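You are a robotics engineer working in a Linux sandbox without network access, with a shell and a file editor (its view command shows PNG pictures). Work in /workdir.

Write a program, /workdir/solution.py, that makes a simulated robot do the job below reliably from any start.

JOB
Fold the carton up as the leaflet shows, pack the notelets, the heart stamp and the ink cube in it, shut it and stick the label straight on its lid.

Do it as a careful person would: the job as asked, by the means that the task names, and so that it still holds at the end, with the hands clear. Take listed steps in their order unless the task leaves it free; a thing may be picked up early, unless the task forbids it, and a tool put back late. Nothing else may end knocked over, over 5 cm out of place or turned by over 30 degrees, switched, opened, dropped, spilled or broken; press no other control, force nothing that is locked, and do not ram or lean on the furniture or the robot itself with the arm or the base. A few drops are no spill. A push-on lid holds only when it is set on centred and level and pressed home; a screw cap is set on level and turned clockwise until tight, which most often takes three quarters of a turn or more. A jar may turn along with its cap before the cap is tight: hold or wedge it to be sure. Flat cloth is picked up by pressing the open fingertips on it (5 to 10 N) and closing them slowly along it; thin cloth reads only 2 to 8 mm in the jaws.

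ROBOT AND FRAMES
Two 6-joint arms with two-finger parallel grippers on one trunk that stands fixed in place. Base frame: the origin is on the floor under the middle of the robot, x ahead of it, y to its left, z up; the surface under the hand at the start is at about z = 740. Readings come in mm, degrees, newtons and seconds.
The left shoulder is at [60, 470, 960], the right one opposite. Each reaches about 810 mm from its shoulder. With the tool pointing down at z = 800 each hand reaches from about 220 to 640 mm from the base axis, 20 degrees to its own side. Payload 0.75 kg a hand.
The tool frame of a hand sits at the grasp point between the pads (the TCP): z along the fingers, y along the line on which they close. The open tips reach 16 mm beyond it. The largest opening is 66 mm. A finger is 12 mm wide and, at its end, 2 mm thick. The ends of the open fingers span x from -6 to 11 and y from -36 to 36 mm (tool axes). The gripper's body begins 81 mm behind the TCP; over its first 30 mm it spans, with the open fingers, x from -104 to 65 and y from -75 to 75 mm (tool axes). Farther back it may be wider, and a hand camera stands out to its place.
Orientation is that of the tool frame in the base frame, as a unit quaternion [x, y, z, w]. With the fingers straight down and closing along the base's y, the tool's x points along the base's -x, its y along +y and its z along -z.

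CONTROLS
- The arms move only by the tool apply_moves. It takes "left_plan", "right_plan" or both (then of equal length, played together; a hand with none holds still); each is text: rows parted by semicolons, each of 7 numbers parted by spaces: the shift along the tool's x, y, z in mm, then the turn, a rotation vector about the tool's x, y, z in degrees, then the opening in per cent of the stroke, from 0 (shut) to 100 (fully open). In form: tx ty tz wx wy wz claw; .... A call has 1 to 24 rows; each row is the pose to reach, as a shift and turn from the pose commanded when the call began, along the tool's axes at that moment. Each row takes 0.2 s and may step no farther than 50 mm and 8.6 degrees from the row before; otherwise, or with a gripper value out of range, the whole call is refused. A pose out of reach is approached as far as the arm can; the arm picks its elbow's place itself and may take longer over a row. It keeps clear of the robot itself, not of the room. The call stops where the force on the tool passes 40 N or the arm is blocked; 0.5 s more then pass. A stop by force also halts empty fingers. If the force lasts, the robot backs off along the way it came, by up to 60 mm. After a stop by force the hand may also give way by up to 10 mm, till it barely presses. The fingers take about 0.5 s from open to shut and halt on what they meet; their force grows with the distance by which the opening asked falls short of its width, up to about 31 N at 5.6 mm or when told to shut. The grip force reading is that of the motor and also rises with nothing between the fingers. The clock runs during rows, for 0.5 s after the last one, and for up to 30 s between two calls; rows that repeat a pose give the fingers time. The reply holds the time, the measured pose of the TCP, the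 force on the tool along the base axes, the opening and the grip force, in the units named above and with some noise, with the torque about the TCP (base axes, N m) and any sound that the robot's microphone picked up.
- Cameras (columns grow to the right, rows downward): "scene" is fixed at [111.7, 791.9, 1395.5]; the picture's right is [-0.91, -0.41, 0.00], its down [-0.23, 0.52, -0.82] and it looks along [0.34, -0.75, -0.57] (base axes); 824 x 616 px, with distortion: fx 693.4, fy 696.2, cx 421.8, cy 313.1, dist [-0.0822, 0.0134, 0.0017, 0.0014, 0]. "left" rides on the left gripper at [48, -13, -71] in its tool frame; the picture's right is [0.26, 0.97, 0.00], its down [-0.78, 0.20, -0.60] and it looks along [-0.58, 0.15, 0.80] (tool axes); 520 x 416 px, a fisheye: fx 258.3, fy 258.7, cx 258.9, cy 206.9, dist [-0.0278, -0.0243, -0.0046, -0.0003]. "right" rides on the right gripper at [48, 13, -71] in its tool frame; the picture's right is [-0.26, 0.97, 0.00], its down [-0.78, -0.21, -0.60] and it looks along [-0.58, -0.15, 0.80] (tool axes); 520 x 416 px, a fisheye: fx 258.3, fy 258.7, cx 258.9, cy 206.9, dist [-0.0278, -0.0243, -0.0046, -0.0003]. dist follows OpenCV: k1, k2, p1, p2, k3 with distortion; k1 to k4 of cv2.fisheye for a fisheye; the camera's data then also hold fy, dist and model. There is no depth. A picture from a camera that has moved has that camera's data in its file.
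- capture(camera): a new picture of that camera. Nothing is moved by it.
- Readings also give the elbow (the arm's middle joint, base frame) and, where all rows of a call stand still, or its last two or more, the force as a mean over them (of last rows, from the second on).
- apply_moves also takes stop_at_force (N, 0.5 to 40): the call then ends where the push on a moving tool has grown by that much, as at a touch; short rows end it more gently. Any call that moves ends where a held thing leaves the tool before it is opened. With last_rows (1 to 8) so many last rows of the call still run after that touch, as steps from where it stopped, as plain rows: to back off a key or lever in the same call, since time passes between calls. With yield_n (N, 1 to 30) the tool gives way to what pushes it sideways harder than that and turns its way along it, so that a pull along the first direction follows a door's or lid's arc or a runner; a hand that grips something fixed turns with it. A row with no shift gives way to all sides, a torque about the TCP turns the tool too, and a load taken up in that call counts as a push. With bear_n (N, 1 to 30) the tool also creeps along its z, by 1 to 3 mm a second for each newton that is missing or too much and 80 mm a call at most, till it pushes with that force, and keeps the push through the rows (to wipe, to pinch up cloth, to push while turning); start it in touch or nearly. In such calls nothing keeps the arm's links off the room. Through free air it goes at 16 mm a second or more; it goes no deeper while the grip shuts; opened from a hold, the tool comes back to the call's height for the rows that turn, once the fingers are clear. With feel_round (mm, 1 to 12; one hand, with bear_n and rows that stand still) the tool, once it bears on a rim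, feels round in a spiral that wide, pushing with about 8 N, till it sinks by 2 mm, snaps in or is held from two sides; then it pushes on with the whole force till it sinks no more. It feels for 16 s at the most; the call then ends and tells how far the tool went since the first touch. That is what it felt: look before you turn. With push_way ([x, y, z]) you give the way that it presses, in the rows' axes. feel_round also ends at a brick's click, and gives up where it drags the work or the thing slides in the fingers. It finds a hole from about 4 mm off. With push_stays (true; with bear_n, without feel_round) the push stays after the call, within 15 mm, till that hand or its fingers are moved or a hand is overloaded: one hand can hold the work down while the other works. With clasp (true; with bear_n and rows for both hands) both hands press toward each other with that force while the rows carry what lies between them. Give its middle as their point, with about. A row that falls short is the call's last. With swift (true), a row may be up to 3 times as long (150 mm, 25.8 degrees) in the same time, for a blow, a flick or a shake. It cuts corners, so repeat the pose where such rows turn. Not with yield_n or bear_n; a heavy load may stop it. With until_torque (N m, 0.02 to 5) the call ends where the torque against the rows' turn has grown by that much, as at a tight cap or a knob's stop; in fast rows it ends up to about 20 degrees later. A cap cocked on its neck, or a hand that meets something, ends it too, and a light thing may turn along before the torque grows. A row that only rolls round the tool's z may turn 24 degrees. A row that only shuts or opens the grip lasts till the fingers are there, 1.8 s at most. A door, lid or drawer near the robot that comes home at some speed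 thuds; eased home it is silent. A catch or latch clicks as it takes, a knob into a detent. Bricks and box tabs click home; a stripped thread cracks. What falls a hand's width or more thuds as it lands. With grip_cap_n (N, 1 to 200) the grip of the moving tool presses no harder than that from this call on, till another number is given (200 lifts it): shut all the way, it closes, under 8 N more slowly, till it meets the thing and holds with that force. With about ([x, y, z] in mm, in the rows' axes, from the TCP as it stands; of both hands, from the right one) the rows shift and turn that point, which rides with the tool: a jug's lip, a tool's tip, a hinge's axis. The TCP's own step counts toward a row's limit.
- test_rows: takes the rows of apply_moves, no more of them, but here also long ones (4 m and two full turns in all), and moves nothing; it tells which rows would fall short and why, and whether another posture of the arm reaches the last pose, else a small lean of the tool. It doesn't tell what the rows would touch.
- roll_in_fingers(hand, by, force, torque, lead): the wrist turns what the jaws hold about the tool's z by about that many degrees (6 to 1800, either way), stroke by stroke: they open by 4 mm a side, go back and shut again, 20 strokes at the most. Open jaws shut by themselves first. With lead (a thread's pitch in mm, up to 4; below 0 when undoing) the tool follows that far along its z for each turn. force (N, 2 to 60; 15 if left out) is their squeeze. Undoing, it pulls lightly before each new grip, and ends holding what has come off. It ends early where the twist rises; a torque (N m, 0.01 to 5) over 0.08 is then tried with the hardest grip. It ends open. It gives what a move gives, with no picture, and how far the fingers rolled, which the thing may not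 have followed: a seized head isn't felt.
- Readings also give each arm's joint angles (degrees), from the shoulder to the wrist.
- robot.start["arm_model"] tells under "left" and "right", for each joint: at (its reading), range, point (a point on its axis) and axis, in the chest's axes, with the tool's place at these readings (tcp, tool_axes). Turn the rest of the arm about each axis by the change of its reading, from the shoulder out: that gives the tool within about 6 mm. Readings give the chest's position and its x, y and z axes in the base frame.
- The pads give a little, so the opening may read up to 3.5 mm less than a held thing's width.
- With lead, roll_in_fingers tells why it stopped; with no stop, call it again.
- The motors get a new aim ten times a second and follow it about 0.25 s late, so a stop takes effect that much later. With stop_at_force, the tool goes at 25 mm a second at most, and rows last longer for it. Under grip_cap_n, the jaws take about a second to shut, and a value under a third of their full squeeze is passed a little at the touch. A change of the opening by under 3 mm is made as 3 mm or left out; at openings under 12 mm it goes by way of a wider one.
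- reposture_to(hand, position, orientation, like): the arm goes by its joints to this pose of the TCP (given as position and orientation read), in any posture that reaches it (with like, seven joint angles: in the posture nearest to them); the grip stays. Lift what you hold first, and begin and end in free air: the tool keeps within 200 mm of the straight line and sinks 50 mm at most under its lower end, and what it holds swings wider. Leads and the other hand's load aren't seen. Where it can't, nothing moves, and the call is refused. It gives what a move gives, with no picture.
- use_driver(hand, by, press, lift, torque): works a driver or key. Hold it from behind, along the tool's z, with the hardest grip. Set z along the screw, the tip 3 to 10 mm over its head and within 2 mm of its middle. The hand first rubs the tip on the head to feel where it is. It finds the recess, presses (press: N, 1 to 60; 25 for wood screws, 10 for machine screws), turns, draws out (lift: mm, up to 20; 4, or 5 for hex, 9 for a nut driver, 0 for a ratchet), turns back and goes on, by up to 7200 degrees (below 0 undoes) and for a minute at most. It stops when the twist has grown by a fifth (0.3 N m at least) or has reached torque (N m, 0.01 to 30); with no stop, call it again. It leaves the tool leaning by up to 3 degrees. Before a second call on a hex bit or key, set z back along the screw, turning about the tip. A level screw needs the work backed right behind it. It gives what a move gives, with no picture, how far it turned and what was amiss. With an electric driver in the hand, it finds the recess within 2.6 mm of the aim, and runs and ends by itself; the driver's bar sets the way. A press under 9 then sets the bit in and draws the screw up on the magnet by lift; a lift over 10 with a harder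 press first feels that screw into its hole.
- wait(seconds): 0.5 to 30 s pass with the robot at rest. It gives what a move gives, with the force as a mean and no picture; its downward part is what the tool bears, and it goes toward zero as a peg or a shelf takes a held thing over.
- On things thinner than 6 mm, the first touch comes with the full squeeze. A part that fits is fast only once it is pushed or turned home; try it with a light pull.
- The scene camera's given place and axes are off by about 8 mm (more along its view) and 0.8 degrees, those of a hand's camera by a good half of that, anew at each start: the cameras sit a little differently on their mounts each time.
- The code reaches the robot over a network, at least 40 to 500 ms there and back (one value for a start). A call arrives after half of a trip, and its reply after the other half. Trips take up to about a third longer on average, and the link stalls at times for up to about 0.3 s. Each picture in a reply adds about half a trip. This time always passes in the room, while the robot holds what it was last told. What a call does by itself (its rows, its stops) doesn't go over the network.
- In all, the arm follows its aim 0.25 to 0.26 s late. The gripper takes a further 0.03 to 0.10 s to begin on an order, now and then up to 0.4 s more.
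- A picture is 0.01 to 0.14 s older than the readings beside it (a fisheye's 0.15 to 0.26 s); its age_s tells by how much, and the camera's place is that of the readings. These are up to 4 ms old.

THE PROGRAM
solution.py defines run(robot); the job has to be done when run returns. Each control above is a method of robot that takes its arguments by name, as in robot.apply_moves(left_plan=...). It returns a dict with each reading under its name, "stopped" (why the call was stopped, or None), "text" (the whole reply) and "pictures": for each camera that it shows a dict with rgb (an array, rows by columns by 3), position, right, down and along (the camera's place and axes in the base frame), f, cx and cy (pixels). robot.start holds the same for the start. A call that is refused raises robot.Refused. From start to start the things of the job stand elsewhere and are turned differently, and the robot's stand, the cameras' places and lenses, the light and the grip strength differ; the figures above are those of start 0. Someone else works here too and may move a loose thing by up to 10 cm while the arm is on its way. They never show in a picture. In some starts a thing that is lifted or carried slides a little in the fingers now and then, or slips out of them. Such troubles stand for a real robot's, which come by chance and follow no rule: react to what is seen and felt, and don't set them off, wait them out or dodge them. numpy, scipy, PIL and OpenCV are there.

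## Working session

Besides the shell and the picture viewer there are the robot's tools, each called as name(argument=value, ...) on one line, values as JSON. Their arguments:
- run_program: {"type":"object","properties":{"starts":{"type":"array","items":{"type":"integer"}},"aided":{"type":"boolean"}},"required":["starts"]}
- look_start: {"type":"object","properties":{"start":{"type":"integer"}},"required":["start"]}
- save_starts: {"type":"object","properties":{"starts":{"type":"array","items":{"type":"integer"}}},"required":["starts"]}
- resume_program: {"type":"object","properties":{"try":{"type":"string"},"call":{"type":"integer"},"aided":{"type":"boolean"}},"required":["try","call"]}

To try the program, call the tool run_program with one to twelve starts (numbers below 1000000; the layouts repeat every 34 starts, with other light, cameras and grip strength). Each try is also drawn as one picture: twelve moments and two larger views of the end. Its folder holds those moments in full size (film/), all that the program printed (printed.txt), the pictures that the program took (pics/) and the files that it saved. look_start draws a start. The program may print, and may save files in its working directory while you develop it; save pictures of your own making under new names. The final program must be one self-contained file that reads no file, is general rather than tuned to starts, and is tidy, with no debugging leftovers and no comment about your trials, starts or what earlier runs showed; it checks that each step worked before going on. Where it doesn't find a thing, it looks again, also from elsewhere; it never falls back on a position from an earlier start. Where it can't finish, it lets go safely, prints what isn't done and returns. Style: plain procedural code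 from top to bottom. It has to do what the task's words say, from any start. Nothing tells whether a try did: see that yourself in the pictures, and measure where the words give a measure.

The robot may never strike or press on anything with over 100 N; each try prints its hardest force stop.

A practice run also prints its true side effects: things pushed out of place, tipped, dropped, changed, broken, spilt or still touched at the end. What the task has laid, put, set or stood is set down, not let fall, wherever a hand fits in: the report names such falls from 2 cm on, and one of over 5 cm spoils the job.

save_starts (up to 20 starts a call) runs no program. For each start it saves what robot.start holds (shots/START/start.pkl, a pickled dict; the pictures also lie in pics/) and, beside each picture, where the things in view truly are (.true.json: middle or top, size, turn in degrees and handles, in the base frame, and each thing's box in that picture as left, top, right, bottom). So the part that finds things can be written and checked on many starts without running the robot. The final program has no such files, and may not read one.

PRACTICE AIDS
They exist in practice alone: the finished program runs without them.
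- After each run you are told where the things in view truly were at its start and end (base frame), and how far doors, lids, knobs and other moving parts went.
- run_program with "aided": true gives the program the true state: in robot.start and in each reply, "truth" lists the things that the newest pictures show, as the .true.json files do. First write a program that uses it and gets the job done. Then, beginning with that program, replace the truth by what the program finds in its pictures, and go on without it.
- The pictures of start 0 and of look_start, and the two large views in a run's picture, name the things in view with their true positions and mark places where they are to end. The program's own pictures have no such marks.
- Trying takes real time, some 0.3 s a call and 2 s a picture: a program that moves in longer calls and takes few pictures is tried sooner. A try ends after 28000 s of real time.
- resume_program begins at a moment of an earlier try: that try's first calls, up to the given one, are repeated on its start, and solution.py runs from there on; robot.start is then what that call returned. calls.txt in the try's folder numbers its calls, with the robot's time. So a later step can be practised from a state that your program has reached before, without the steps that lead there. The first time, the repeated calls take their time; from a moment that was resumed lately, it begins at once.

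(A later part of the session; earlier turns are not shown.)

View /tmp/sheet0.png

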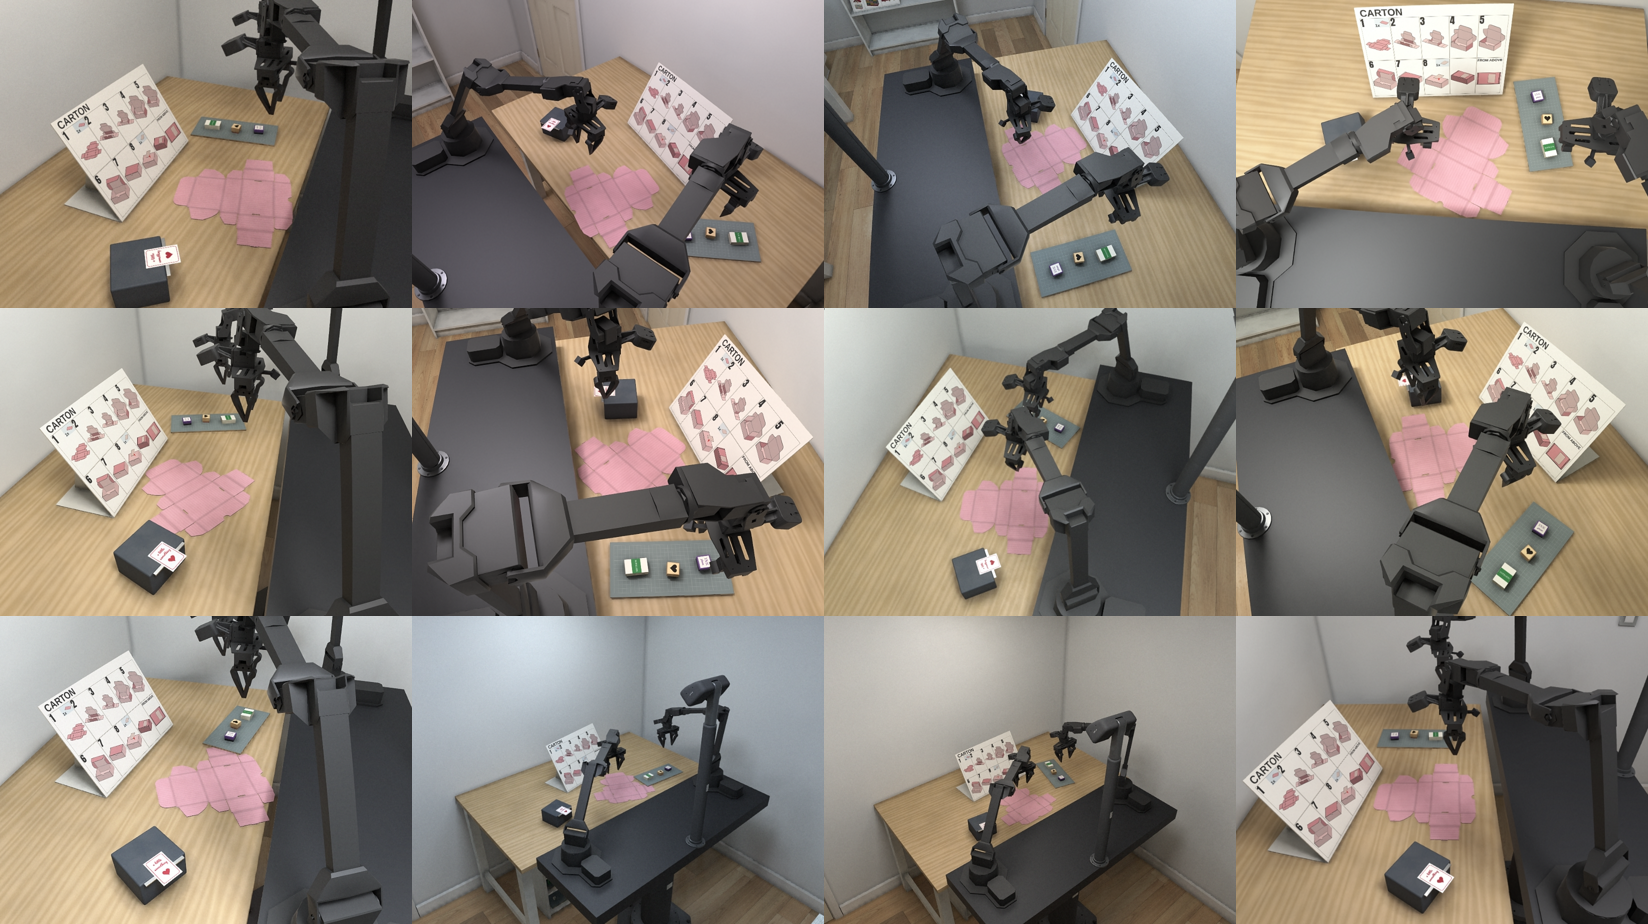

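View /tmp/leaf.png

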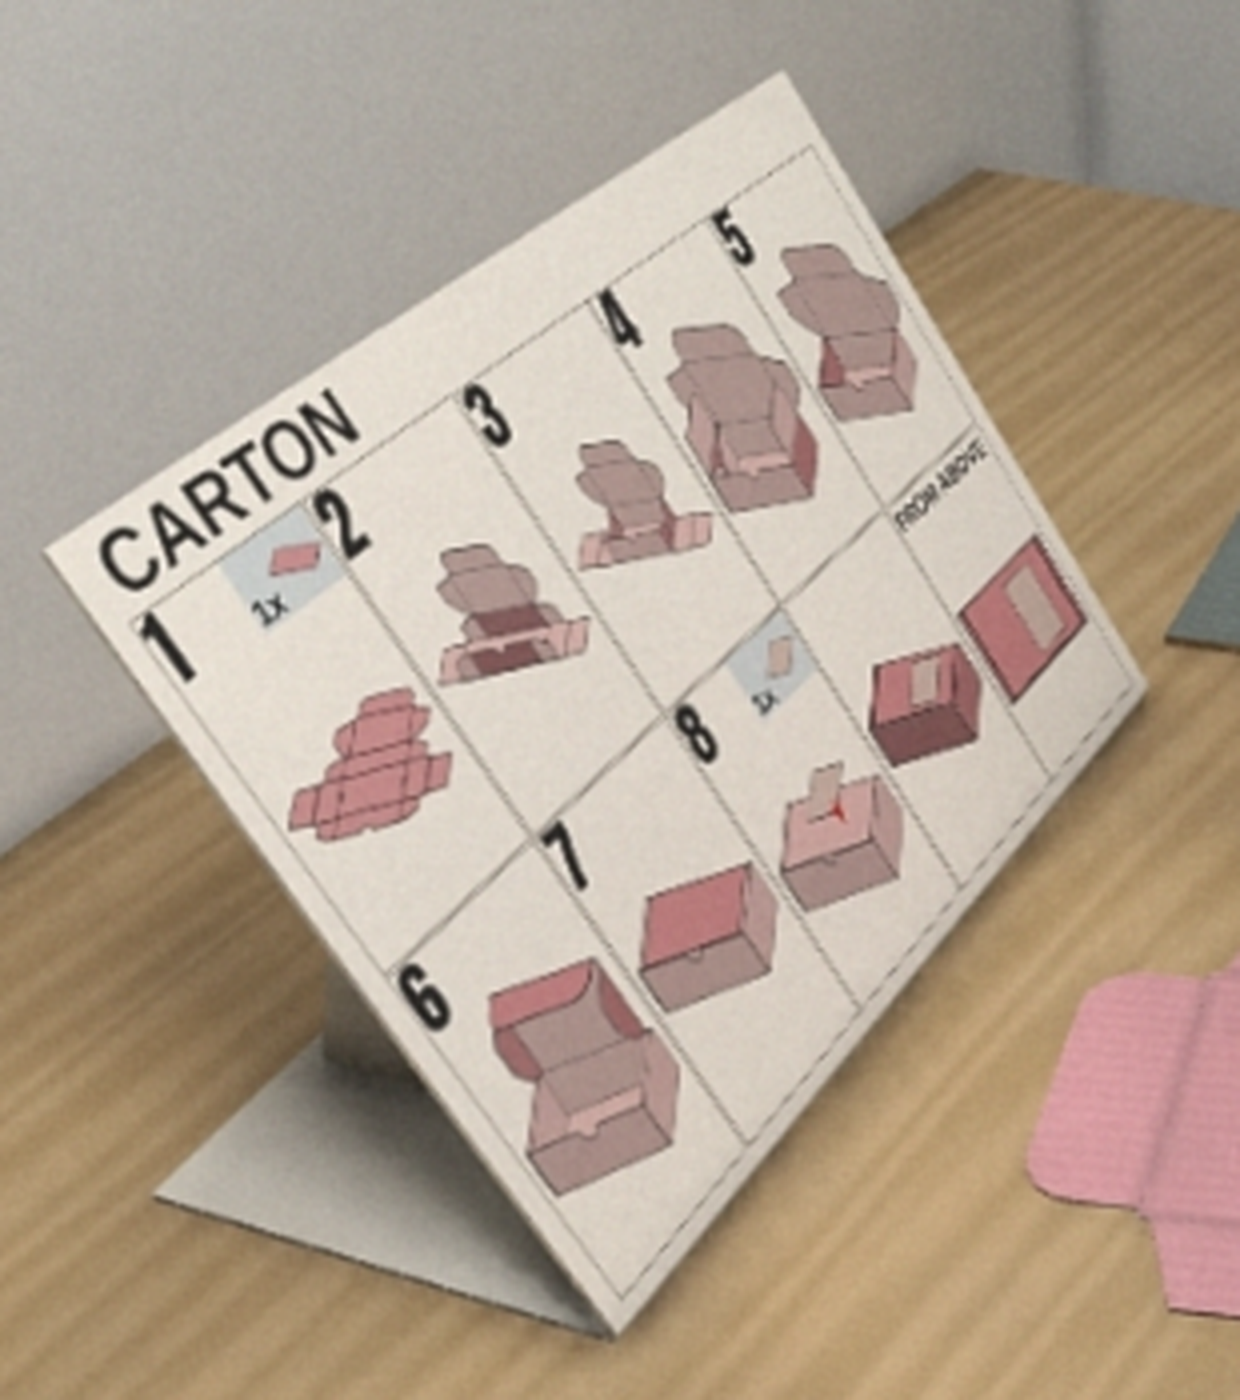

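View /tmp/sheet1.png

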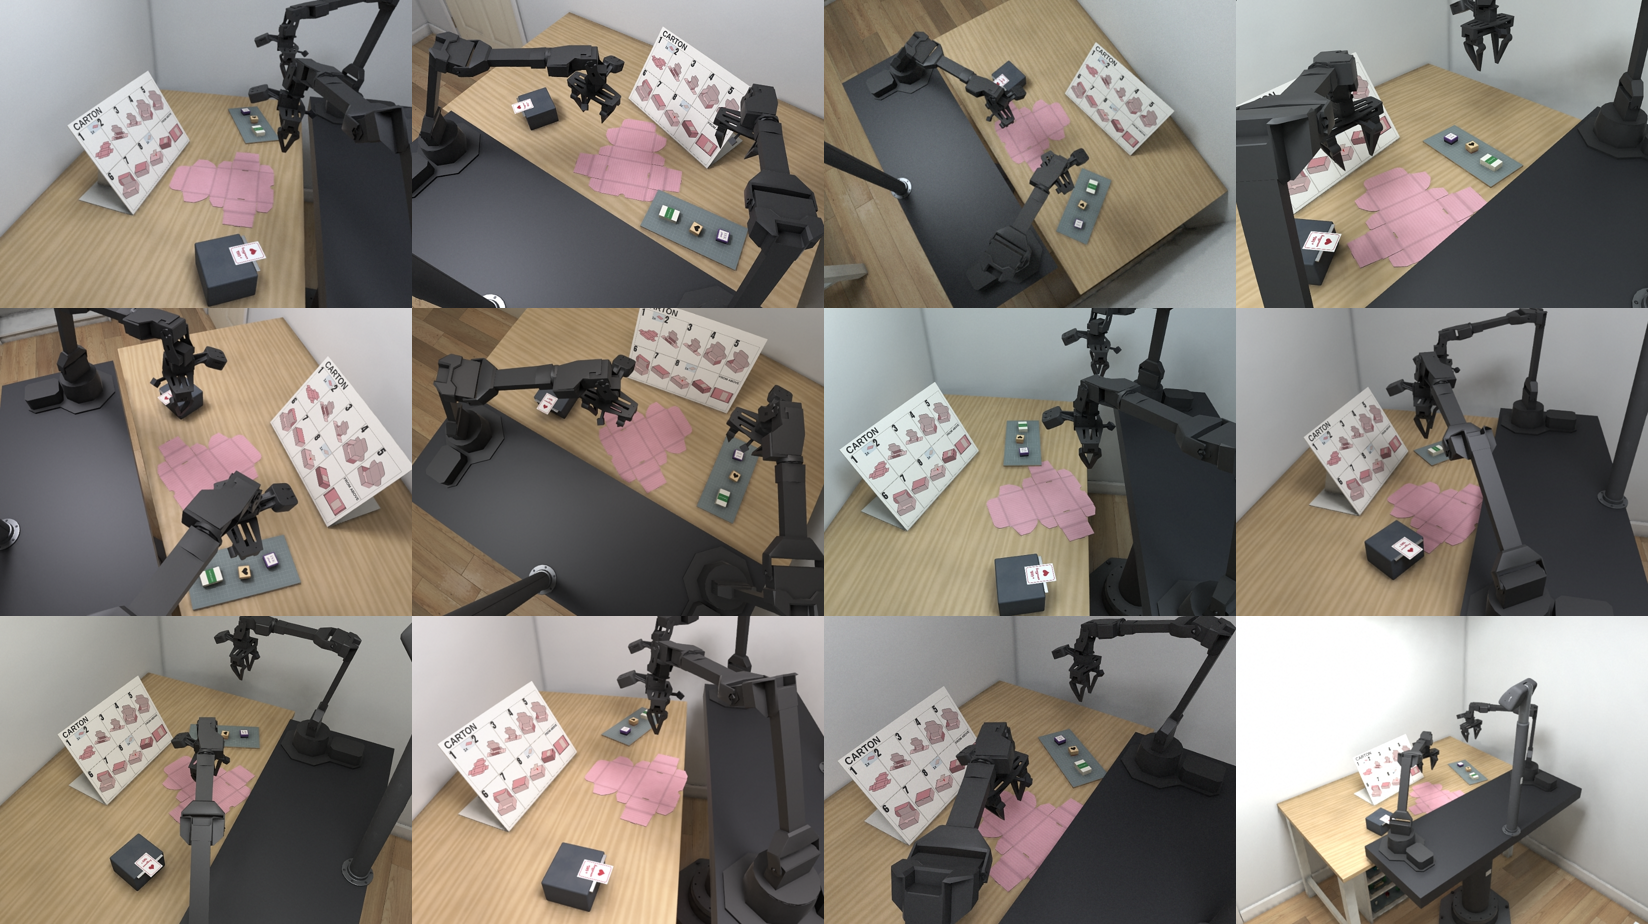

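```bash
cd /workdir; python3 -c "
from PIL import Image
im=Image.open('shots/3/pics/000_scene.png').crop((220,0,580,210)).resize((1440,840),Image.LANCZOS);im.save('/tmp/leaf.png')
"
python3 -c "
import json,glob
T={}
for i in range(34):
    for c in ['scene','left','right']:
        for t in json.load(open(f'/workdir/shots/{i}/pics/000_{c}.true.json'))['things']:
            if t['name'] not in T: T[t['name']]=(i,t)
for k,v in T.items(): print(v)
"
```

```text
(0, {'name': 'carton', 'centre': [304.0, 48.0, 741.0], 'size': [151.0, 92.0, 2.0], 'yaw': -75.0, 'tilt': 0, 'foot_top_z': [740.0, 742.0], 'box': [476, 357, 548, 436]})
(0, {'name': 'notelets', 'centre': [573.0, -256.0, 755.0], 'size': [36.0, 56.0, 18.0], 'yaw': 103.0, 'tilt': 0, 'foot_top_z': [746.0, 764.0], 'box': [409, 240, 443, 260]})
(0, {'name': 'carton inside', 'top': [308.0, 49.0, 742.0], 'size': [112.0, 66.0], 'yaw': -75.0})
(0, {'name': 'heart stamp', 'centre': [482.0, -260.0, 757.0], 'size': [30.0, 30.0, 22.0], 'yaw': 92.0, 'tilt': 0, 'foot_top_z': [746.0, 768.0], 'box': [462, 247, 483, 267]})
(0, {'name': 'ink cube', 'centre': [406.0, -288.0, 755.0], 'size': [34.0, 34.0, 19.0], 'yaw': 105.0, 'tilt': 0, 'foot_top_z': [746.0, 765.0], 'box': [507, 250, 528, 269]})
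(0, {'name': 'label', 'centre': [405.0, 385.0, 815.0], 'size': [48.0, 70.0, 0.0], 'yaw': -53.0, 'tilt': 0, 'foot_top_z': [815.0, 816.0], 'box': [288, 488, 362, 538]})
(0, {'name': 'gift box parts board', 'centre': [489.0, -269.0, 743.0], 'size': [140.0, 300.0, 6.0], 'yaw': 99.0, 'tilt': 0, 'foot_top_z': [740.0, 746.0], 'box': [381, 233, 557, 293]})
(0, {'name': 'carton left outer wall', 'centre': [277.0, 145.0, 741.0], 'moves': 'turns', 'axis': [0.96, 0.27, 0.0], 'pivot': [284.0, 121.0, 741.0], 'now': -0.0, 'shut_open': [90.0, 0.0], 'box': [473, 428, 548, 465]})
(0, {'name': 'carton left front ear', 'centre': [212.0, 119.0, 741.0], 'handles': [[212.0, 134.0, 741.0]], 'moves': 'turns', 'axis': [0.96, 0.27, 0.0], 'pivot': [215.0, 100.0, 741.0], 'now': -0.0, 'shut_open': [90.0, 0.0], 'box': [549, 434, 585, 461]})
(0, {'name': 'carton front wall', 'centre': [236.0, 29.0, 741.0], 'moves': 'turns', 'axis': [-0.27, 0.96, 0.0], 'pivot': [260.0, 36.0, 741.0], 'now': 0.0, 'shut_open': [90.0, 0.0], 'box': [547, 364, 586, 439]})
(0, {'name': 'carton right inner wall', 'centre': [345.0, -101.0, 741.0], 'handles': [[350.0, -118.0, 741.0]], 'moves': 'turns', 'axis': [-0.96, -0.27, 0.0], 'pivot': [339.0, -78.0, 741.0], 'now': -0.0, 'shut_open': [90.0, 0.0], 'box': [489, 318, 546, 341]})
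(0, {'name': 'carton left wall top', 'centre': [270.0, 172.0, 741.0], 'moves': 'turns', 'axis': [0.96, 0.27, 0.0], 'pivot': [270.0, 169.0, 741.0], 'now': -0.0, 'shut_open': [90.0, 0.0], 'box': [474, 456, 545, 467]})
(0, {'name': 'carton left back ear', 'centre': [346.0, 156.0, 741.0], 'handles': [[339.0, 169.0, 741.0]], 'moves': 'turns', 'axis': [0.96, 0.27, 0.0], 'pivot': [353.0, 138.0, 741.0], 'now': 0.0, 'shut_open': [90.0, 0.0], 'box': [440, 423, 475, 450]})
(0, {'name': 'carton back wall', 'centre': [372.0, 67.0, 741.0], 'moves': 'turns', 'axis': [0.27, -0.96, 0.0], 'pivot': [348.0, 60.0, 741.0], 'now': -0.0, 'shut_open': [90.0, 0.0], 'box': [439, 356, 485, 428]})
(0, {'name': 'carton left inner wall', 'centre': [263.0, 197.0, 741.0], 'handles': [[258.0, 214.0, 741.0]], 'moves': 'turns', 'axis': [0.96, 0.27, 0.0], 'pivot': [269.0, 174.0, 741.0], 'now': -0.0, 'shut_open': [90.0, 0.0], 'box': [474, 459, 545, 497]})
(0, {'name': 'carton right wall top', 'centre': [338.0, -76.0, 741.0], 'moves': 'turns', 'axis': [-0.96, -0.27, 0.0], 'pivot': [337.0, -73.0, 741.0], 'now': -0.0, 'shut_open': [90.0, 0.0], 'box': [489, 337, 546, 343]})
(1, {'name': 'carton right outer wall', 'centre': [324.0, -110.0, 741.0], 'moves': 'turns', 'axis': [-0.98, 0.19, 0.0], 'pivot': [329.0, -86.0, 741.0], 'now': -0.0, 'shut_open': [90.0, 0.0], 'box': [365, 426, 428, 472]})
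(1, {'name': 'carton left lid wing', 'centre': [499.0, 46.0, 741.0], 'handles': [[511.0, 59.0, 741.0]], 'moves': 'turns', 'axis': [0.98, -0.19, 0.0], 'pivot': [494.0, 28.0, 741.0], 'now': 0.0, 'shut_open': [90.0, 0.0], 'box': [402, 331, 441, 358]})
(1, {'name': 'carton lid', 'centre': [482.0, -38.0, 741.0], 'moves': 'turns', 'axis': [-0.19, -0.98, 0.0], 'pivot': [438.0, -30.0, 741.0], 'now': -0.0, 'shut_open': [90.0, 0.0], 'box': [403, 341, 480, 411]})
(2, {'name': 'carton right front ear', 'centre': [291.0, -85.0, 741.0], 'handles': [[298.0, -98.0, 741.0]], 'moves': 'turns', 'axis': [-0.97, -0.24, 0.0], 'pivot': [284.0, -67.0, 741.0], 'now': -0.0, 'shut_open': [90.0, 0.0], 'box': [391, 353, 421, 378]})
(2, {'name': 'carton right back ear', 'centre': [425.0, -52.0, 741.0], 'handles': [[425.0, -67.0, 741.0]], 'moves': 'turns', 'axis': [-0.97, -0.24, 0.0], 'pivot': [423.0, -33.0, 741.0], 'now': 0.0, 'shut_open': [90.0, 0.0], 'box': [456, 323, 480, 349]})
(3, {'name': 'label feeder', 'centre': [394.0, 277.0, 777.0], 'size': [120.0, 118.0, 75.0], 'yaw': -70.0, 'tilt': 0, 'foot_top_z': [740.0, 815.0], 'box': [170, 224, 259, 309]})
(4, {'name': 'carton right lid wing', 'centre': [464.0, -102.0, 741.0], 'handles': [[464.0, -121.0, 741.0]], 'moves': 'turns', 'axis': [-0.84, 0.54, 0.0], 'pivot': [472.0, -86.0, 741.0], 'now': 0.0, 'shut_open': [90.0, 0.0], 'box': [368, 305, 405, 334]})
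(19, {'name': 'carton tuck flap', 'centre': [467.0, -36.0, 741.0], 'handles': [[480.0, -41.0, 741.0]], 'moves': 'turns', 'axis': [-0.39, -0.92, 0.0], 'pivot': [446.0, -27.0, 741.0], 'now': -0.0, 'shut_open': [90.0, 0.0], 'box': [302, 351, 364, 394]})
```

View /tmp/leaf.png

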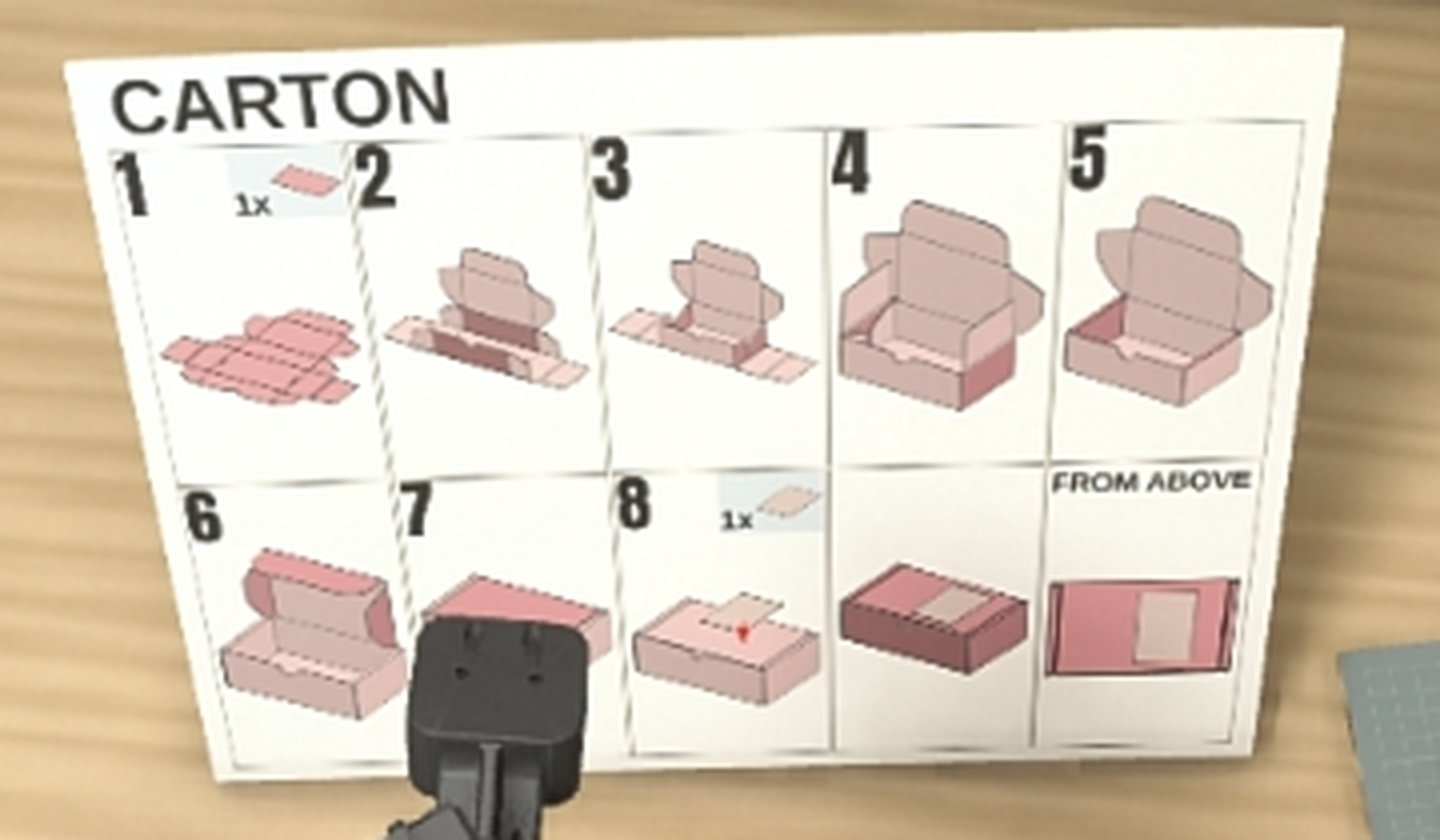

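```bash
cd /workdir; pip list 2>/dev/null | head -50; free -g; mkdir -p dev; cat > dev/base.py <<'EOF'
import numpy as np, cv2, pickle, time
from scipy.spatial.transform import Rotation as Rot, Slerp
np.set_printoptions(precision=1, suppress=True, linewidth=200)
HANDS=('left','right')
DOWN=np.diag([-1.,1,-1])
S={}
def rot(axis,deg):
    a=np.asarray({'x':(1,0,0),'y':(0,1,0),'z':(0,0,1)}[axis] if isinstance(axis,str) else axis,float)
    return Rot.from_rotvec(a/np.linalg.norm(a)*np.radians(deg)).as_matrix()
def read(h,r=None):
    r=r or S['last']
    return np.array(r[h+'_position'],float),Rot.from_quat(r[h+'_orientation']).as_matrix()
def init(robot):
    S['robot']=robot;S['last']=robot.start
    S['cmd']={h:read(h) for h in HANDS};S['grip']={h:100. for h in HANDS}
def rows_to(h,p,R,g,n):
    p0,R0=S['cmd'][h]
    d=R0.T@(p-p0);w=Rot.from_matrix(R0.T@R).as_rotvec(degrees=True)
    return [np.r_[d*k/n,w*k/n,g] for k in range(1,n+1)]
def txt(rows): return '; '.join(' '.join(f'{v:.3f}' for v in r) for r in rows)
def move(h,p,R,g=None,step=30,turn=7,**kw):
    p=np.array(p,float)
    g=S['grip'][h] if g is None else g
    while True:
        p0,R0=S['cmd'][h]
        n=int(max(1,np.ceil(np.linalg.norm(p-p0)/step),np.ceil(np.degrees(Rot.from_matrix(R0.T@R).magnitude())/turn)))
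        rows=rows_to(h,p,R,g,n)[:24]
        r=S['robot'].apply_moves(**{h+'_plan':txt(rows)},**kw)
        S['last']=r;S['grip'][h]=g
        S['cmd'][h]=(p0+R0@rows[-1][:3],R0@Rot.from_rotvec(rows[-1][3:6],degrees=True).as_matrix())
        if n<=24 or r['stopped']: return r
EOF
cat > dev/e1.py <<'EOF'
def run(robot):
    init(robot)
    print(robot.start.keys()); print(robot.start.get('truth'))
    print([a for a in dir(robot) if not a.startswith('__')])
    r=move('left',[330,50,1000],DOWN)
    print(r['text']);print(r.keys(),r['pictures'].keys());print(r.get('truth'))
    r=robot.capture(camera='left');print(r['text']);print(r.keys(),r['pictures'].keys())
    r=move('left',[330,50,880],DOWN);print(r['text'])
    r=robot.capture(camera='left')
    r=move('left',[400,50,850],DOWN@rot('y',20));print(r['text'])
    r=robot.capture(camera='left')
    r=move('left',[480,50,920],DOWN@rot('y',-40));print(r['text'])
    r=robot.capture(camera='left')
    r=move('left',[380,50,920],DOWN,g=0);print(r['text'])
    r=robot.wait(seconds=1);print(r['text'])
    r=robot.capture(camera='left')
    r=robot.test_rows(left_plan='0 0 100 0 0 0 0; 500 0 100 0 0 0 0');print(r)
EOF
cat dev/base.py dev/e1.py > solution.py
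```

```text
               total        used        free      shared  buff/cache   available
Mem:               3           0           3           0           0           3
Swap:              0           0           0
```

run_program(starts=[0], aided=true)

```text
start 0: the program ran to its end; ended at 12 s after 12 calls; force stops 0; side effects: none; picture: runs/003_start0/film.png
truly, at the start (base frame, mm): carton middle [304.0, 48.0, 741.0], turned -75.0 degrees; notelets middle [573.0, -256.0, 755.0], turned 103.0 degrees; carton inside top [308.0, 49.0, 742.0], turned -75.0 degrees; heart stamp middle [482.0, -260.0, 757.0], turned 92.0 degrees; ink cube middle [406.0, -288.0, 755.0], turned 105.0 degrees; label middle [405.0, 385.0, 815.0], turned -53.0 degrees; gift box parts board middle [489.0, -269.0, 743.0], turned 99.0 degrees; carton left outer wall middle [277.0, 145.0, 741.0], turned to -0.0 degrees (shut 90.0, open 0.0); carton left front ear middle [212.0, 119.0, 741.0], turned to -0.0 degrees (shut 90.0, open 0.0); carton front wall middle [236.0, 29.0, 741.0], turned to 0.0 degrees (shut 90.0, open 0.0); carton right inner wall middle [345.0, -101.0, 741.0], turned to -0.0 degrees (shut 90.0, open 0.0); carton left wall top middle [270.0, 172.0, 741.0], turned to -0.0 degrees (shut 90.0, open 0.0); carton left back ear middle [346.0, 156.0, 741.0], turned to 0.0 degrees (shut 90.0, open 0.0); carton back wall middle [372.0, 67.0, 741.0], turned to -0.0 degrees (shut 90.0, open 0.0); carton left inner wall middle [263.0, 197.0, 741.0], turned to -0.0 degrees (shut 90.0, open 0.0); carton right wall top middle [338.0, -76.0, 741.0], turned to -0.0 degrees (shut 90.0, open 0.0)
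truly, at the end (base frame, mm): carton middle [304.0, 48.0, 741.0], turned -75.0 degrees; notelets middle [573.0, -256.0, 755.0], turned 103.0 degrees; carton inside top [308.0, 49.0, 742.0], turned -75.0 degrees; heart stamp middle [482.0, -260.0, 757.0], turned 92.0 degrees; ink cube middle [406.0, -288.0, 755.0], turned 105.0 degrees; label middle [405.0, 385.0, 815.0], turned -53.0 degrees; carton back wall middle [372.0, 67.0, 741.0], turned to -0.0 degrees (shut 90.0, open 0.0); carton lid middle [440.0, 86.0, 741.0], turned to -0.0 degrees (shut 90.0, open 0.0); carton right back ear middle [395.0, -23.0, 741.0], turned to 0.0 degrees (shut 90.0, open 0.0); carton right lid wing middle [464.0, 3.0, 741.0], turned to 0.0 degrees (shut 90.0, open 0.0); carton right outer wall middle [331.0, -49.0, 741.0], turned to -0.0 degrees (shut 90.0, open 0.0); carton left back ear middle [346.0, 156.0, 741.0], turned to 0.0 degrees (shut 90.0, open 0.0); carton left lid wing middle [418.0, 168.0, 741.0], turned to 0.0 degrees (shut 90.0, open 0.0); carton right wall top middle [338.0, -76.0, 741.0], turned to -0.0 degrees (shut 90.0, open 0.0); carton tuck flap middle [504.0, 103.0, 741.0], turned to -0.0 degrees (shut 90.0, open 0.0); carton left outer wall middle [277.0, 145.0, 741.0], turned to -0.0 degrees (shut 90.0, open 0.0)
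truly, parts that move: carton left outer wall turns from 90 (shut) to 0 (open) degrees: -0 at the start, -0 to -0 on the way, -0 at the end; carton left front ear turns from 90 (shut) to 0 (open) degrees: -0 at the start, -0 to -0 on the way, -0 at the end; carton front wall turns from 90 (shut) to 0 (open) degrees: 0 at the start, 0 to 0 on the way, 0 at the end; carton right inner wall turns from 90 (shut) to 0 (open) degrees: -0 at the start, -0 to -0 on the way, -0 at the end; carton left wall top turns from 90 (shut) to 0 (open) degrees: -0 at the start, -0 to -0 on the way, -0 at the end; carton left back ear turns from 90 (shut) to 0 (open) degrees: 0 at the start, 0 to 0 on the way, 0 at the end; carton back wall turns from 90 (shut) to 0 (open) degrees: -0 at the start, -0 to -0 on the way, -0 at the end; carton left inner wall turns from 90 (shut) to 0 (open) degrees: -0 at the start, -0 to -0 on the way, -0 at the end
e', 'top': [308.0, 49.0, 742.0], 'size': [112.0, 66.0], 'yaw': -75.0}, {'name': 'heart stamp', 'centre': [482.0, -260.0, 757.0], 'size': [30.0, 30.0, 22.0], 'yaw': 92.0, 'tilt': 0, 'foot_top_z': [746.0, 768.0]}, {'name': 'ink cube', 'centre': [406.0, -288.0, 755.0], 'size': [34.0, 34.0, 19.0], 'yaw': 105.0, 'tilt': 0, 'foot_top_z': [746.0, 765.0]}, {'name': 'label', 'centre': [405.0, 385.0, 815.0], 'size': [48.0, 70.0, 0.0], 'yaw': -53.0, 'tilt': 0, 'foot_top_z': [815.0, 816.0]}, {'name': 'carton back wall', 'centre': [372.0, 67.0, 741.0], 'moves': 'turns', 'axis': [0.27, -0.96, 0.0], 'pivot': [348.0, 60.0, 741.0], 'now': -0.0, 'shut_open': [90.0, 0.0]}, {'name': 'carton lid', 'centre': [440.0, 86.0, 741.0], 'moves': 'turns', 'axis': [0.27, -0.96, 0.0], 'pivot': [396.0, 74.0, 741.0], 'now': -0.0, 'shut_open': [90.0, 0.0]}, {'name': 'carton right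 back ear', 'centre': [395.0, -23.0, 741.0], 'handles': [[396.0, -38.0, 741.0]], 'moves': 'turns', 'axis': [-0.96, -0.27, 0.0], 'pivot': [392.0, -4.0, 741.0], 'now': 0.0, 'shut_open': [90.0, 0.0]}, {'name': 'carton right lid wing', 'centre': [464.0, 3.0, 741.0], 'handles': [[477.0, -10.0, 741.0]], 'moves': 'turns', 'axis': [-0.96, -0.27, 0.0], 'pivot': [457.0, 20.0, 741.0], 'now': 0.0, 'shut_open': [90.0, 0.0]}, {'name': 'carton right outer wall', 'centre': [331.0, -49.0, 741.0], 'moves': 'turns', 'axis': [-0.96, -0.27, 0.0], 'pivot': [324.0, -25.0, 741.0], 'now': -0.0, 'shut_open': [90.0, 0.0]}, {'name': 'carton left back ear', 'centre': [346.0, 156.0, 741.0], 'handles': [[339.0, 169.0, 741.0]], 'moves': 'turns', 'axis': [0.96, 0.27, 0.0], 'pivot': [353.0, 138.0, 741.0], 'now': 0.0, 'shut_open': [90.0, 0.0]}, {'name': 'carton left lid wing', 'centre': [418.0, 168.0, 741.0], 'handles': [[423.0, 186.0, 741.0]], 'moves': 'turns', 'axis': [0.96, 0.27, 0.0], 'pivot': [421.0, 150.0, 741.0], 'now': 0.0, 'shut_open': [90.0, 0.0]}, {'name': 'carton right wall top', 'centre': [338.0, -76.0, 741.0], 'moves': 'turns', 'axis': [-0.96, -0.27, 0.0], 'pivot': [337.0, -73.0, 741.0], 'now': -0.0, 'shut_open': [90.0, 0.0]}, {'name': 'carton tuck flap', 'centre': [504.0, 103.0, 741.0], 'handles': [[518.0, 107.0, 741.0]], 'moves': 'turns', 'axis': [0.27, -0.96, 0.0], 'pivot': [483.0, 97.0, 741.0], 'now': -0.0, 'shut_open': [90.0, 0.0]}, {'name': 'carton left outer wall', 'centre': [277.0, 145.0, 741.0], 'moves': 'turns', 'axis': [0.96, 0.27, 0.0], 'pivot': [284.0, 121.0, 741.0], 'now': -0.0, 'shut_open': [90.0, 0.0]}], 'pictures': {}}
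```

```bash
cd /workdir; ls -R runs/003_start0; cut -c1-420 runs/003_start0/printed.txt | head -150; cat runs/003_start0/calls.txt | cut -c1-200
```

```text
runs/003_start0:
calls.txt
film
film.png
pics
printed.txt
solution.py

runs/003_start0/film:
00_0s.png
01_0s.png
02_0s.png
03_7s.png
04_7s.png
05_7s.png
06_7s.png
07_7s.png
08_7s.png
09_12s.png
10_12s.png
11_12s.png

runs/003_start0/pics:
000_left.json
000_left.png
000_right.json
000_right.png
000_scene.json
000_scene.png
002_left.json
002_left.png
004_left.json
004_left.png
006_left.json
006_left.png
009_left.json
009_left.png
012_left.json
012_left.png
dict_keys(['stopped', 'text', 'time', 'left_position', 'left_orientation', 'left_ft_force', 'left_moment', 'left_width', 'left_grip_force', 'left_joint angles', 'left_elbow', 'right_position', 'right_orientation', 'right_ft_force', 'right_moment', 'right_width', 'right_grip_force', 'right_joint angles', 'right_elbow', 'chest position', 'chest axes', 'truth', 'pictures', 'arm_model'])
[{'name': 'carton', 'centre': [304.0, 48.0, 741.0], 'size': [151.0, 92.0, 2.0], 'yaw': -75.0, 'tilt': 0, 'foot_top_z': [740.0, 742.0]}, {'name': 'notelets', 'centre': [573.0, -256.0, 755.0], 'size': [36.0, 56.0, 18.0], 'yaw': 103.0, 'tilt': 0, 'foot_top_z': [746.0, 764.0]}, {'name': 'carton inside', 'top': [308.0, 49.0, 742.0], 'size': [112.0, 66.0], 'yaw': -75.0}, {'name': 'heart stamp', 'centre': [482.0, -260.0, 75
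['Refused', '_answer', '_n', 'start']
time: 1.2
left_position: [329.2, 50.7, 1000.9]
left_orientation: [-0.003, 1.0, 0.003, -0.002]
left_ft_force: [-5.4, 9.4, -2.4]
left_moment: [0.23, 0.01, 0.02]
left_width: 65.9
left_grip_force: 0.1
left_joint angles: [57.3, 29.5, 0.0, 58.7, 0.1, 92.1, 57.5]
left_elbow: [168.0, 302.0, 1192.0]
right_position: [376.5, -235.9, 1037.2]
right_orientation: [-0.002, 1.0, -0.005, -0.005]
right_ft_force: [-2.2, -2.2, -1.6]
right_moment: [0.18, -0.07, 0.04]
right_width: 65.9
right_grip_force: 0.0
right_joint angles: [36.6, 7.3, 0.0, 85.2, -0.1, 88.4, 36.3]
right_elbow: [138.0, -412.1, 1250.0]
left joints allow a turn about the tool's z of: [230.0, -110.0]
chest position: [-0.1, -0.0, 959.9]
chest axes: [[1.0, 0.0, 0.0], [0.0, 1.0, 0.0], [0.0, 0.0, 1.0]]
dict_keys(['stopped', 'text', 'time', 'left_position', 'left_orientation', 'left_ft_force', 'left_moment', 'left_width', 'left_grip_force', 'left_joint angles', 'left_elbow', 'right_position', 'right_orientation', 'right_ft_force', 'right_moment', 'right_width', 'right_grip_force', 'right_joint angles', 'right_elbow', "left joints allow a turn about the tool's z of", 'chest position', 'chest axes', 'truth', 'pictures
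[{'name': 'carton', 'centre': [304.0, 48.0, 741.0], 'size': [151.0, 92.0, 2.0], 'yaw': -75.0, 'tilt': 0, 'foot_top_z': [740.0, 742.0]}, {'name': 'notelets', 'centre': [573.0, -256.0, 755.0], 'size': [36.0, 56.0, 18.0], 'yaw': 103.0, 'tilt': 0, 'foot_top_z': [746.0, 764.0]}, {'name': 'carton inside', 'top': [308.0, 49.0, 742.0], 'size': [112.0, 66.0], 'yaw': -75.0}, {'name': 'heart stamp', 'centre': [482.0, -260.0, 75
taken
dict_keys(['stopped', 'text', 'taken', 'truth', 'pictures']) dict_keys(['left'])
time: 3.0
left_position: [332.1, 47.4, 886.8]
left_orientation: [-0.002, 1.0, -0.005, 0.002]
left_ft_force: [0.5, -1.6, 2.9]
left_moment: [0.17, 0.03, -0.03]
left_width: 65.9
left_grip_force: 0.1
left_joint angles: [57.2, 33.4, 0.0, 74.3, 0.1, 71.8, 57.2]
left_elbow: [176.0, 289.0, 1177.9]
right_position: [376.5, -235.9, 1037.3]
right_orientation: [-0.002, 1.0, -0.005, -0.005]
right_ft_force: [-1.9, -2.0, -1.5]
right_moment: [0.18, -0.1, 0.01]
right_width: 65.9
right_grip_force: 0.1
right_joint angles: [36.6, 7.3, 0.0, 85.2, -0.1, 88.4, 36.3]
right_elbow: [138.0, -412.1, 1250.0]
left joints allow a turn about the tool's z of: [230.0, -110.0]
chest position: [-0.1, -0.0, 959.9]
chest axes: [[1.0, 0.0, 0.0], [0.0, 1.0, 0.0], [0.0, 0.0, 1.0]]
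time: 4.5
left_position: [400.3, 49.9, 850.7]
left_orientation: [-0.003, 0.985, 0.0, -0.173]
left_ft_force: [-9.8, 11.2, 0.4]
left_moment: [0.02, -0.09, -0.02]
left_width: 65.9
left_grip_force: 0.1
left_joint angles: [45.8, 58.6, 0.0, 36.6, 14.3, 98.7, 46.6]
left_elbow: [260.2, 263.9, 1065.9]
right_position: [376.5, -235.9, 1037.4]
right_orientation: [-0.002, 1.0, -0.005, -0.005]
right_ft_force: [-1.0, -1.7, -1.9]
right_moment: [0.19, -0.1, 0.02]
right_width: 65.9
right_grip_force: 0.1
right_joint angles: [36.6, 7.3, 0.0, 85.2, -0.1, 88.5, 36.4]
right_elbow: [138.0, -412.1, 1250.0]
left joints allow a turn about the tool's z of: [220.0, -120.0]
chest position: [-0.1, -0.0, 959.9]
chest axes: [[1.0, 0.0, 0.0], [0.0, 1.0, 0.0], [0.0, 0.0, 1.0]]
time: 7.3
left_position: [480.1, 50.5, 907.3]
left_orientation: [-0.002, 0.943, 0.006, 0.332]
left_ft_force: [9.2, -10.3, -2.1]
left_moment: [0.09, 0.13, 0.15]
left_width: 65.9
left_grip_force: 0.1
left_joint angles: [55.0, 37.9, 0.0, 71.0, -39.7, 54.5, 74.1]
left_elbow: [192.9, 280.0, 1160.1]
right_position: [376.6, -235.8, 1037.5]
right_orientation: [-0.002, 1.0, -0.005, -0.005]
right_ft_force: [-2.3, -1.6, -1.7]
right_moment: [0.16, -0.04, 0.02]
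right_width: 65.9
right_grip_force: 0.0
right_joint angles: [36.6, 7.3, 0.0, 85.1, -0.1, 88.5, 36.4]
right_elbow: [138.0, -412.1, 1250.0]
left joints allow a turn about the tool's z of: [250.0, -100.0]
chest position: [-0.1, -0.0, 959.9]
chest axes: [[1.0, 0.0, 0.0], [0.0, 1.0, 0.0], [0.0, 0.0, 1.0]]
time: 9.4
left_position: [379.3, 48.5, 921.3]
left_orientation: [0.0, 1.0, 0.001, 0.003]
left_ft_force: [-7.3, 10.5, -1.9]
left_moment: [-0.06, -0.14, 0.0]
left_width: 0.0
left_grip_force: 22.8
left_joint angles: [53.0, 37.9, 0.0, 59.6, -0.3, 82.4, 52.9]
left_elbow: [199.1, 285.9, 1160.0]
right_position: [376.6, -235.8, 1037.5]
right_orientation: [-0.002, 1.0, -0.005, -0.005]
right_ft_force: [-1.6, -1.6, -0.4]
right_moment: [0.14, -0.05, 0.0]
right_width: 65.9
right_grip_force: 0.0
right_joint angles: [36.6, 7.3, 0.0, 85.1, -0.1, 88.5, 36.4]
right_elbow: [138.0, -412.1, 1250.0]
left joints allow a turn about the tool's z of: [220.0, -120.0]
chest position: [-0.1, -0.0, 959.9]
chest axes: [[1.0, 0.0, 0.0], [0.0, 1.0, 0.0], [0.0, 0.0, 1.0]]
time: 11.1
left_position: [378.8, 48.1, 921.3]
left_orientation: [0.0, 1.0, 0.0, 0.001]
left_ft_force: [-5.0, 6.8, -1.1]
left_mean force: [-5.5, 7.07, -1.15]
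left_moment: [-0.02, -0.13, 0.0]
left_width: 0.0
left_grip_force: 23.0
left_joint angles: [52.9, 37.9, 0.0, 59.6, 0.0, 82.5, 52.9]
left_elbow: [198.9, 284.9, 1159.9]
right_position: [376.6, -235.8, 1037.6]
right_orientation: [-0.002, 1.0, -0.005, -0.005]
right_ft_force: [-1.5, -1.0, -0.8]
right_mean force: [-1.13, -1.04, -1.0]
right_moment: [0.11, -0.01, -0.01]
right_width: 65.9
right_grip_force: 0.2
right_joint angles: [36.6, 7.3, 0.0, 85.1, -0.1, 88.5, 36.4]
right_elbow: [138.0, -412.1, 1250.0]
chest position: [-0.1, -0.0, 959.9]
chest axes: [[1.0, 0.0, 0.0], [0.0, 1.0, 0.0], [0.0, 0.0, 1.0]]
{'stopped': None, 'text': "left hand would fall short: row 2 (row 2: the arm would meet the robot's body; short by 309.0 mm and 0.0 degrees; no clear posture reaches the last pose from here)", 'left hand would fall short': "row 2 (row 2: the arm would meet the robot's body; short by 309.0 mm and 0.0 degrees; no clear posture reaches the last pose from here)", 'truth': [{'name': 'carton', 'centre': [304.0, 48.0, 741.0
1 1.2 s apply_moves
2 1.4 s capture
3 3.0 s apply_moves
4 3.2 s capture
5 4.5 s apply_moves
6 4.7 s capture
7 7.3 s apply_moves
8 7.5 s capture
9 9.4 s apply_moves
10 11.1 s wait
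11 11.2 s capture
12 11.4 s test_rows
```

```bash
cd /workdir; cat > dev/mont.py <<'EOF'
import sys,glob
from PIL import Image, ImageDraw
def mont(files,out,cols=3,scale=1.0):
    ims=[Image.open(f).convert('RGB') for f in files]
    w=int(520*scale);h=int(416*scale)
    rows=(len(ims)+cols-1)//cols
    W=Image.new('RGB',(w*cols,h*rows))
    for j,(f,im) in enumerate(zip(files,ims)):
        s=min(w/im.width,h/im.height)
        im=im.resize((int(im.width*s),int(im.height*s)),Image.LANCZOS)
        ImageDraw.Draw(im).text((3,3),f.split('/')[-1],fill=(255,255,0))
        W.paste(im,((j%cols)*w,(j//cols)*h))
    W.save(out)
if __name__=='__main__':
    mont(sys.argv[3:],'/tmp/m.png',int(sys.argv[1]),float(sys.argv[2]))
EOF
python3 dev/mont.py 3 1.2 runs/003_start0/pics/0{02,04,06,09,12}_left.png; python3 -c "import mujoco" ; python3 -c "import matplotlib"; python3 -c "import cv2,scipy;print(cv2.__version__,scipy.__version__)"
```

```text
4.12.0 1.16.1Traceback (most recent call last):
  File "<string>", line 1, in <module>
    import matplotlib
ModuleNotFoundError: No module named 'matplotlib'
```

View /tmp/m.png

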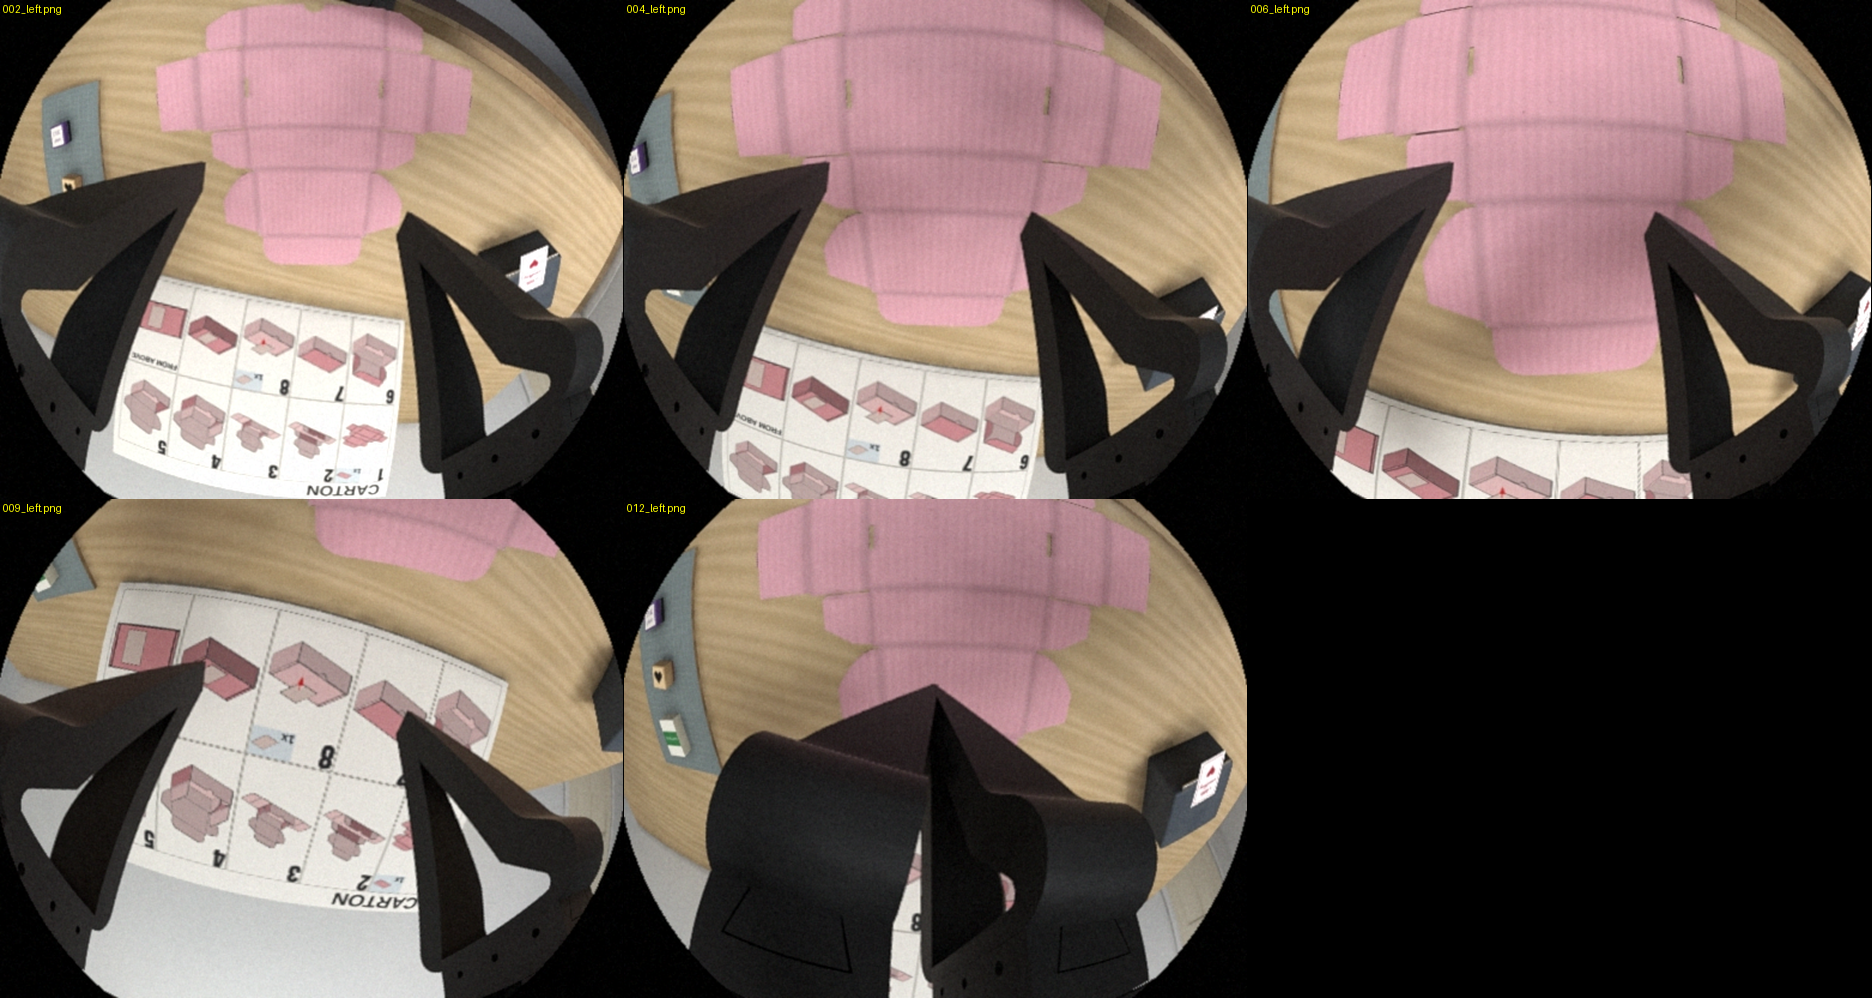

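```bash
cd /workdir; python3 -c "import mujoco; print(mujoco.__version__)"; python3 -c "
import importlib.metadata as m
print(sorted((d.metadata['Name'],d.version) for d in m.distributions()))"; which gcc g++; python3 -c "
from PIL import Image
a=Image.open('shots/15/pics/000_scene.png').crop((120,0,620,380)).resize((1000,760),Image.LANCZOS)
b=Image.open('shots/0/pics/000_scene.png').crop((420,0,670,250)).resize((760,760),Image.LANCZOS)
W=Image.new('RGB',(1760,760));W.paste(a,(0,0));W.paste(b,(1000,0))
import numpy as np
W=Image.fromarray((255*(np.array(W)/255.)**0.55).astype('uint8'));W.save('/tmp/m.png')"
```

```text
3.10.0
[('PyOpenGL', '3.1.10'), ('absl-py', '2.2.2'), ('etils', '1.12.0'), ('fsspec', '2024.12.0'), ('glfw', '2.10.0'), ('importlib_resources', '6.4.4'), ('mujoco', '3.10.0'), ('numpy', '2.3.5'), ('opencv-python-headless', '4.12.0.88'), ('pillow', '12.3.0'), ('scipy', '1.16.1'), ('typing_extensions', '4.15.0'), ('zipp', '3.21.0')]which: no gcc in (/usr/local/sbin:/usr/local/bin:/usr/sbin:/usr/bin:/sbin:/bin)
which: no g++ in (/usr/local/sbin:/usr/local/bin:/usr/sbin:/usr/bin:/sbin:/bin)
```

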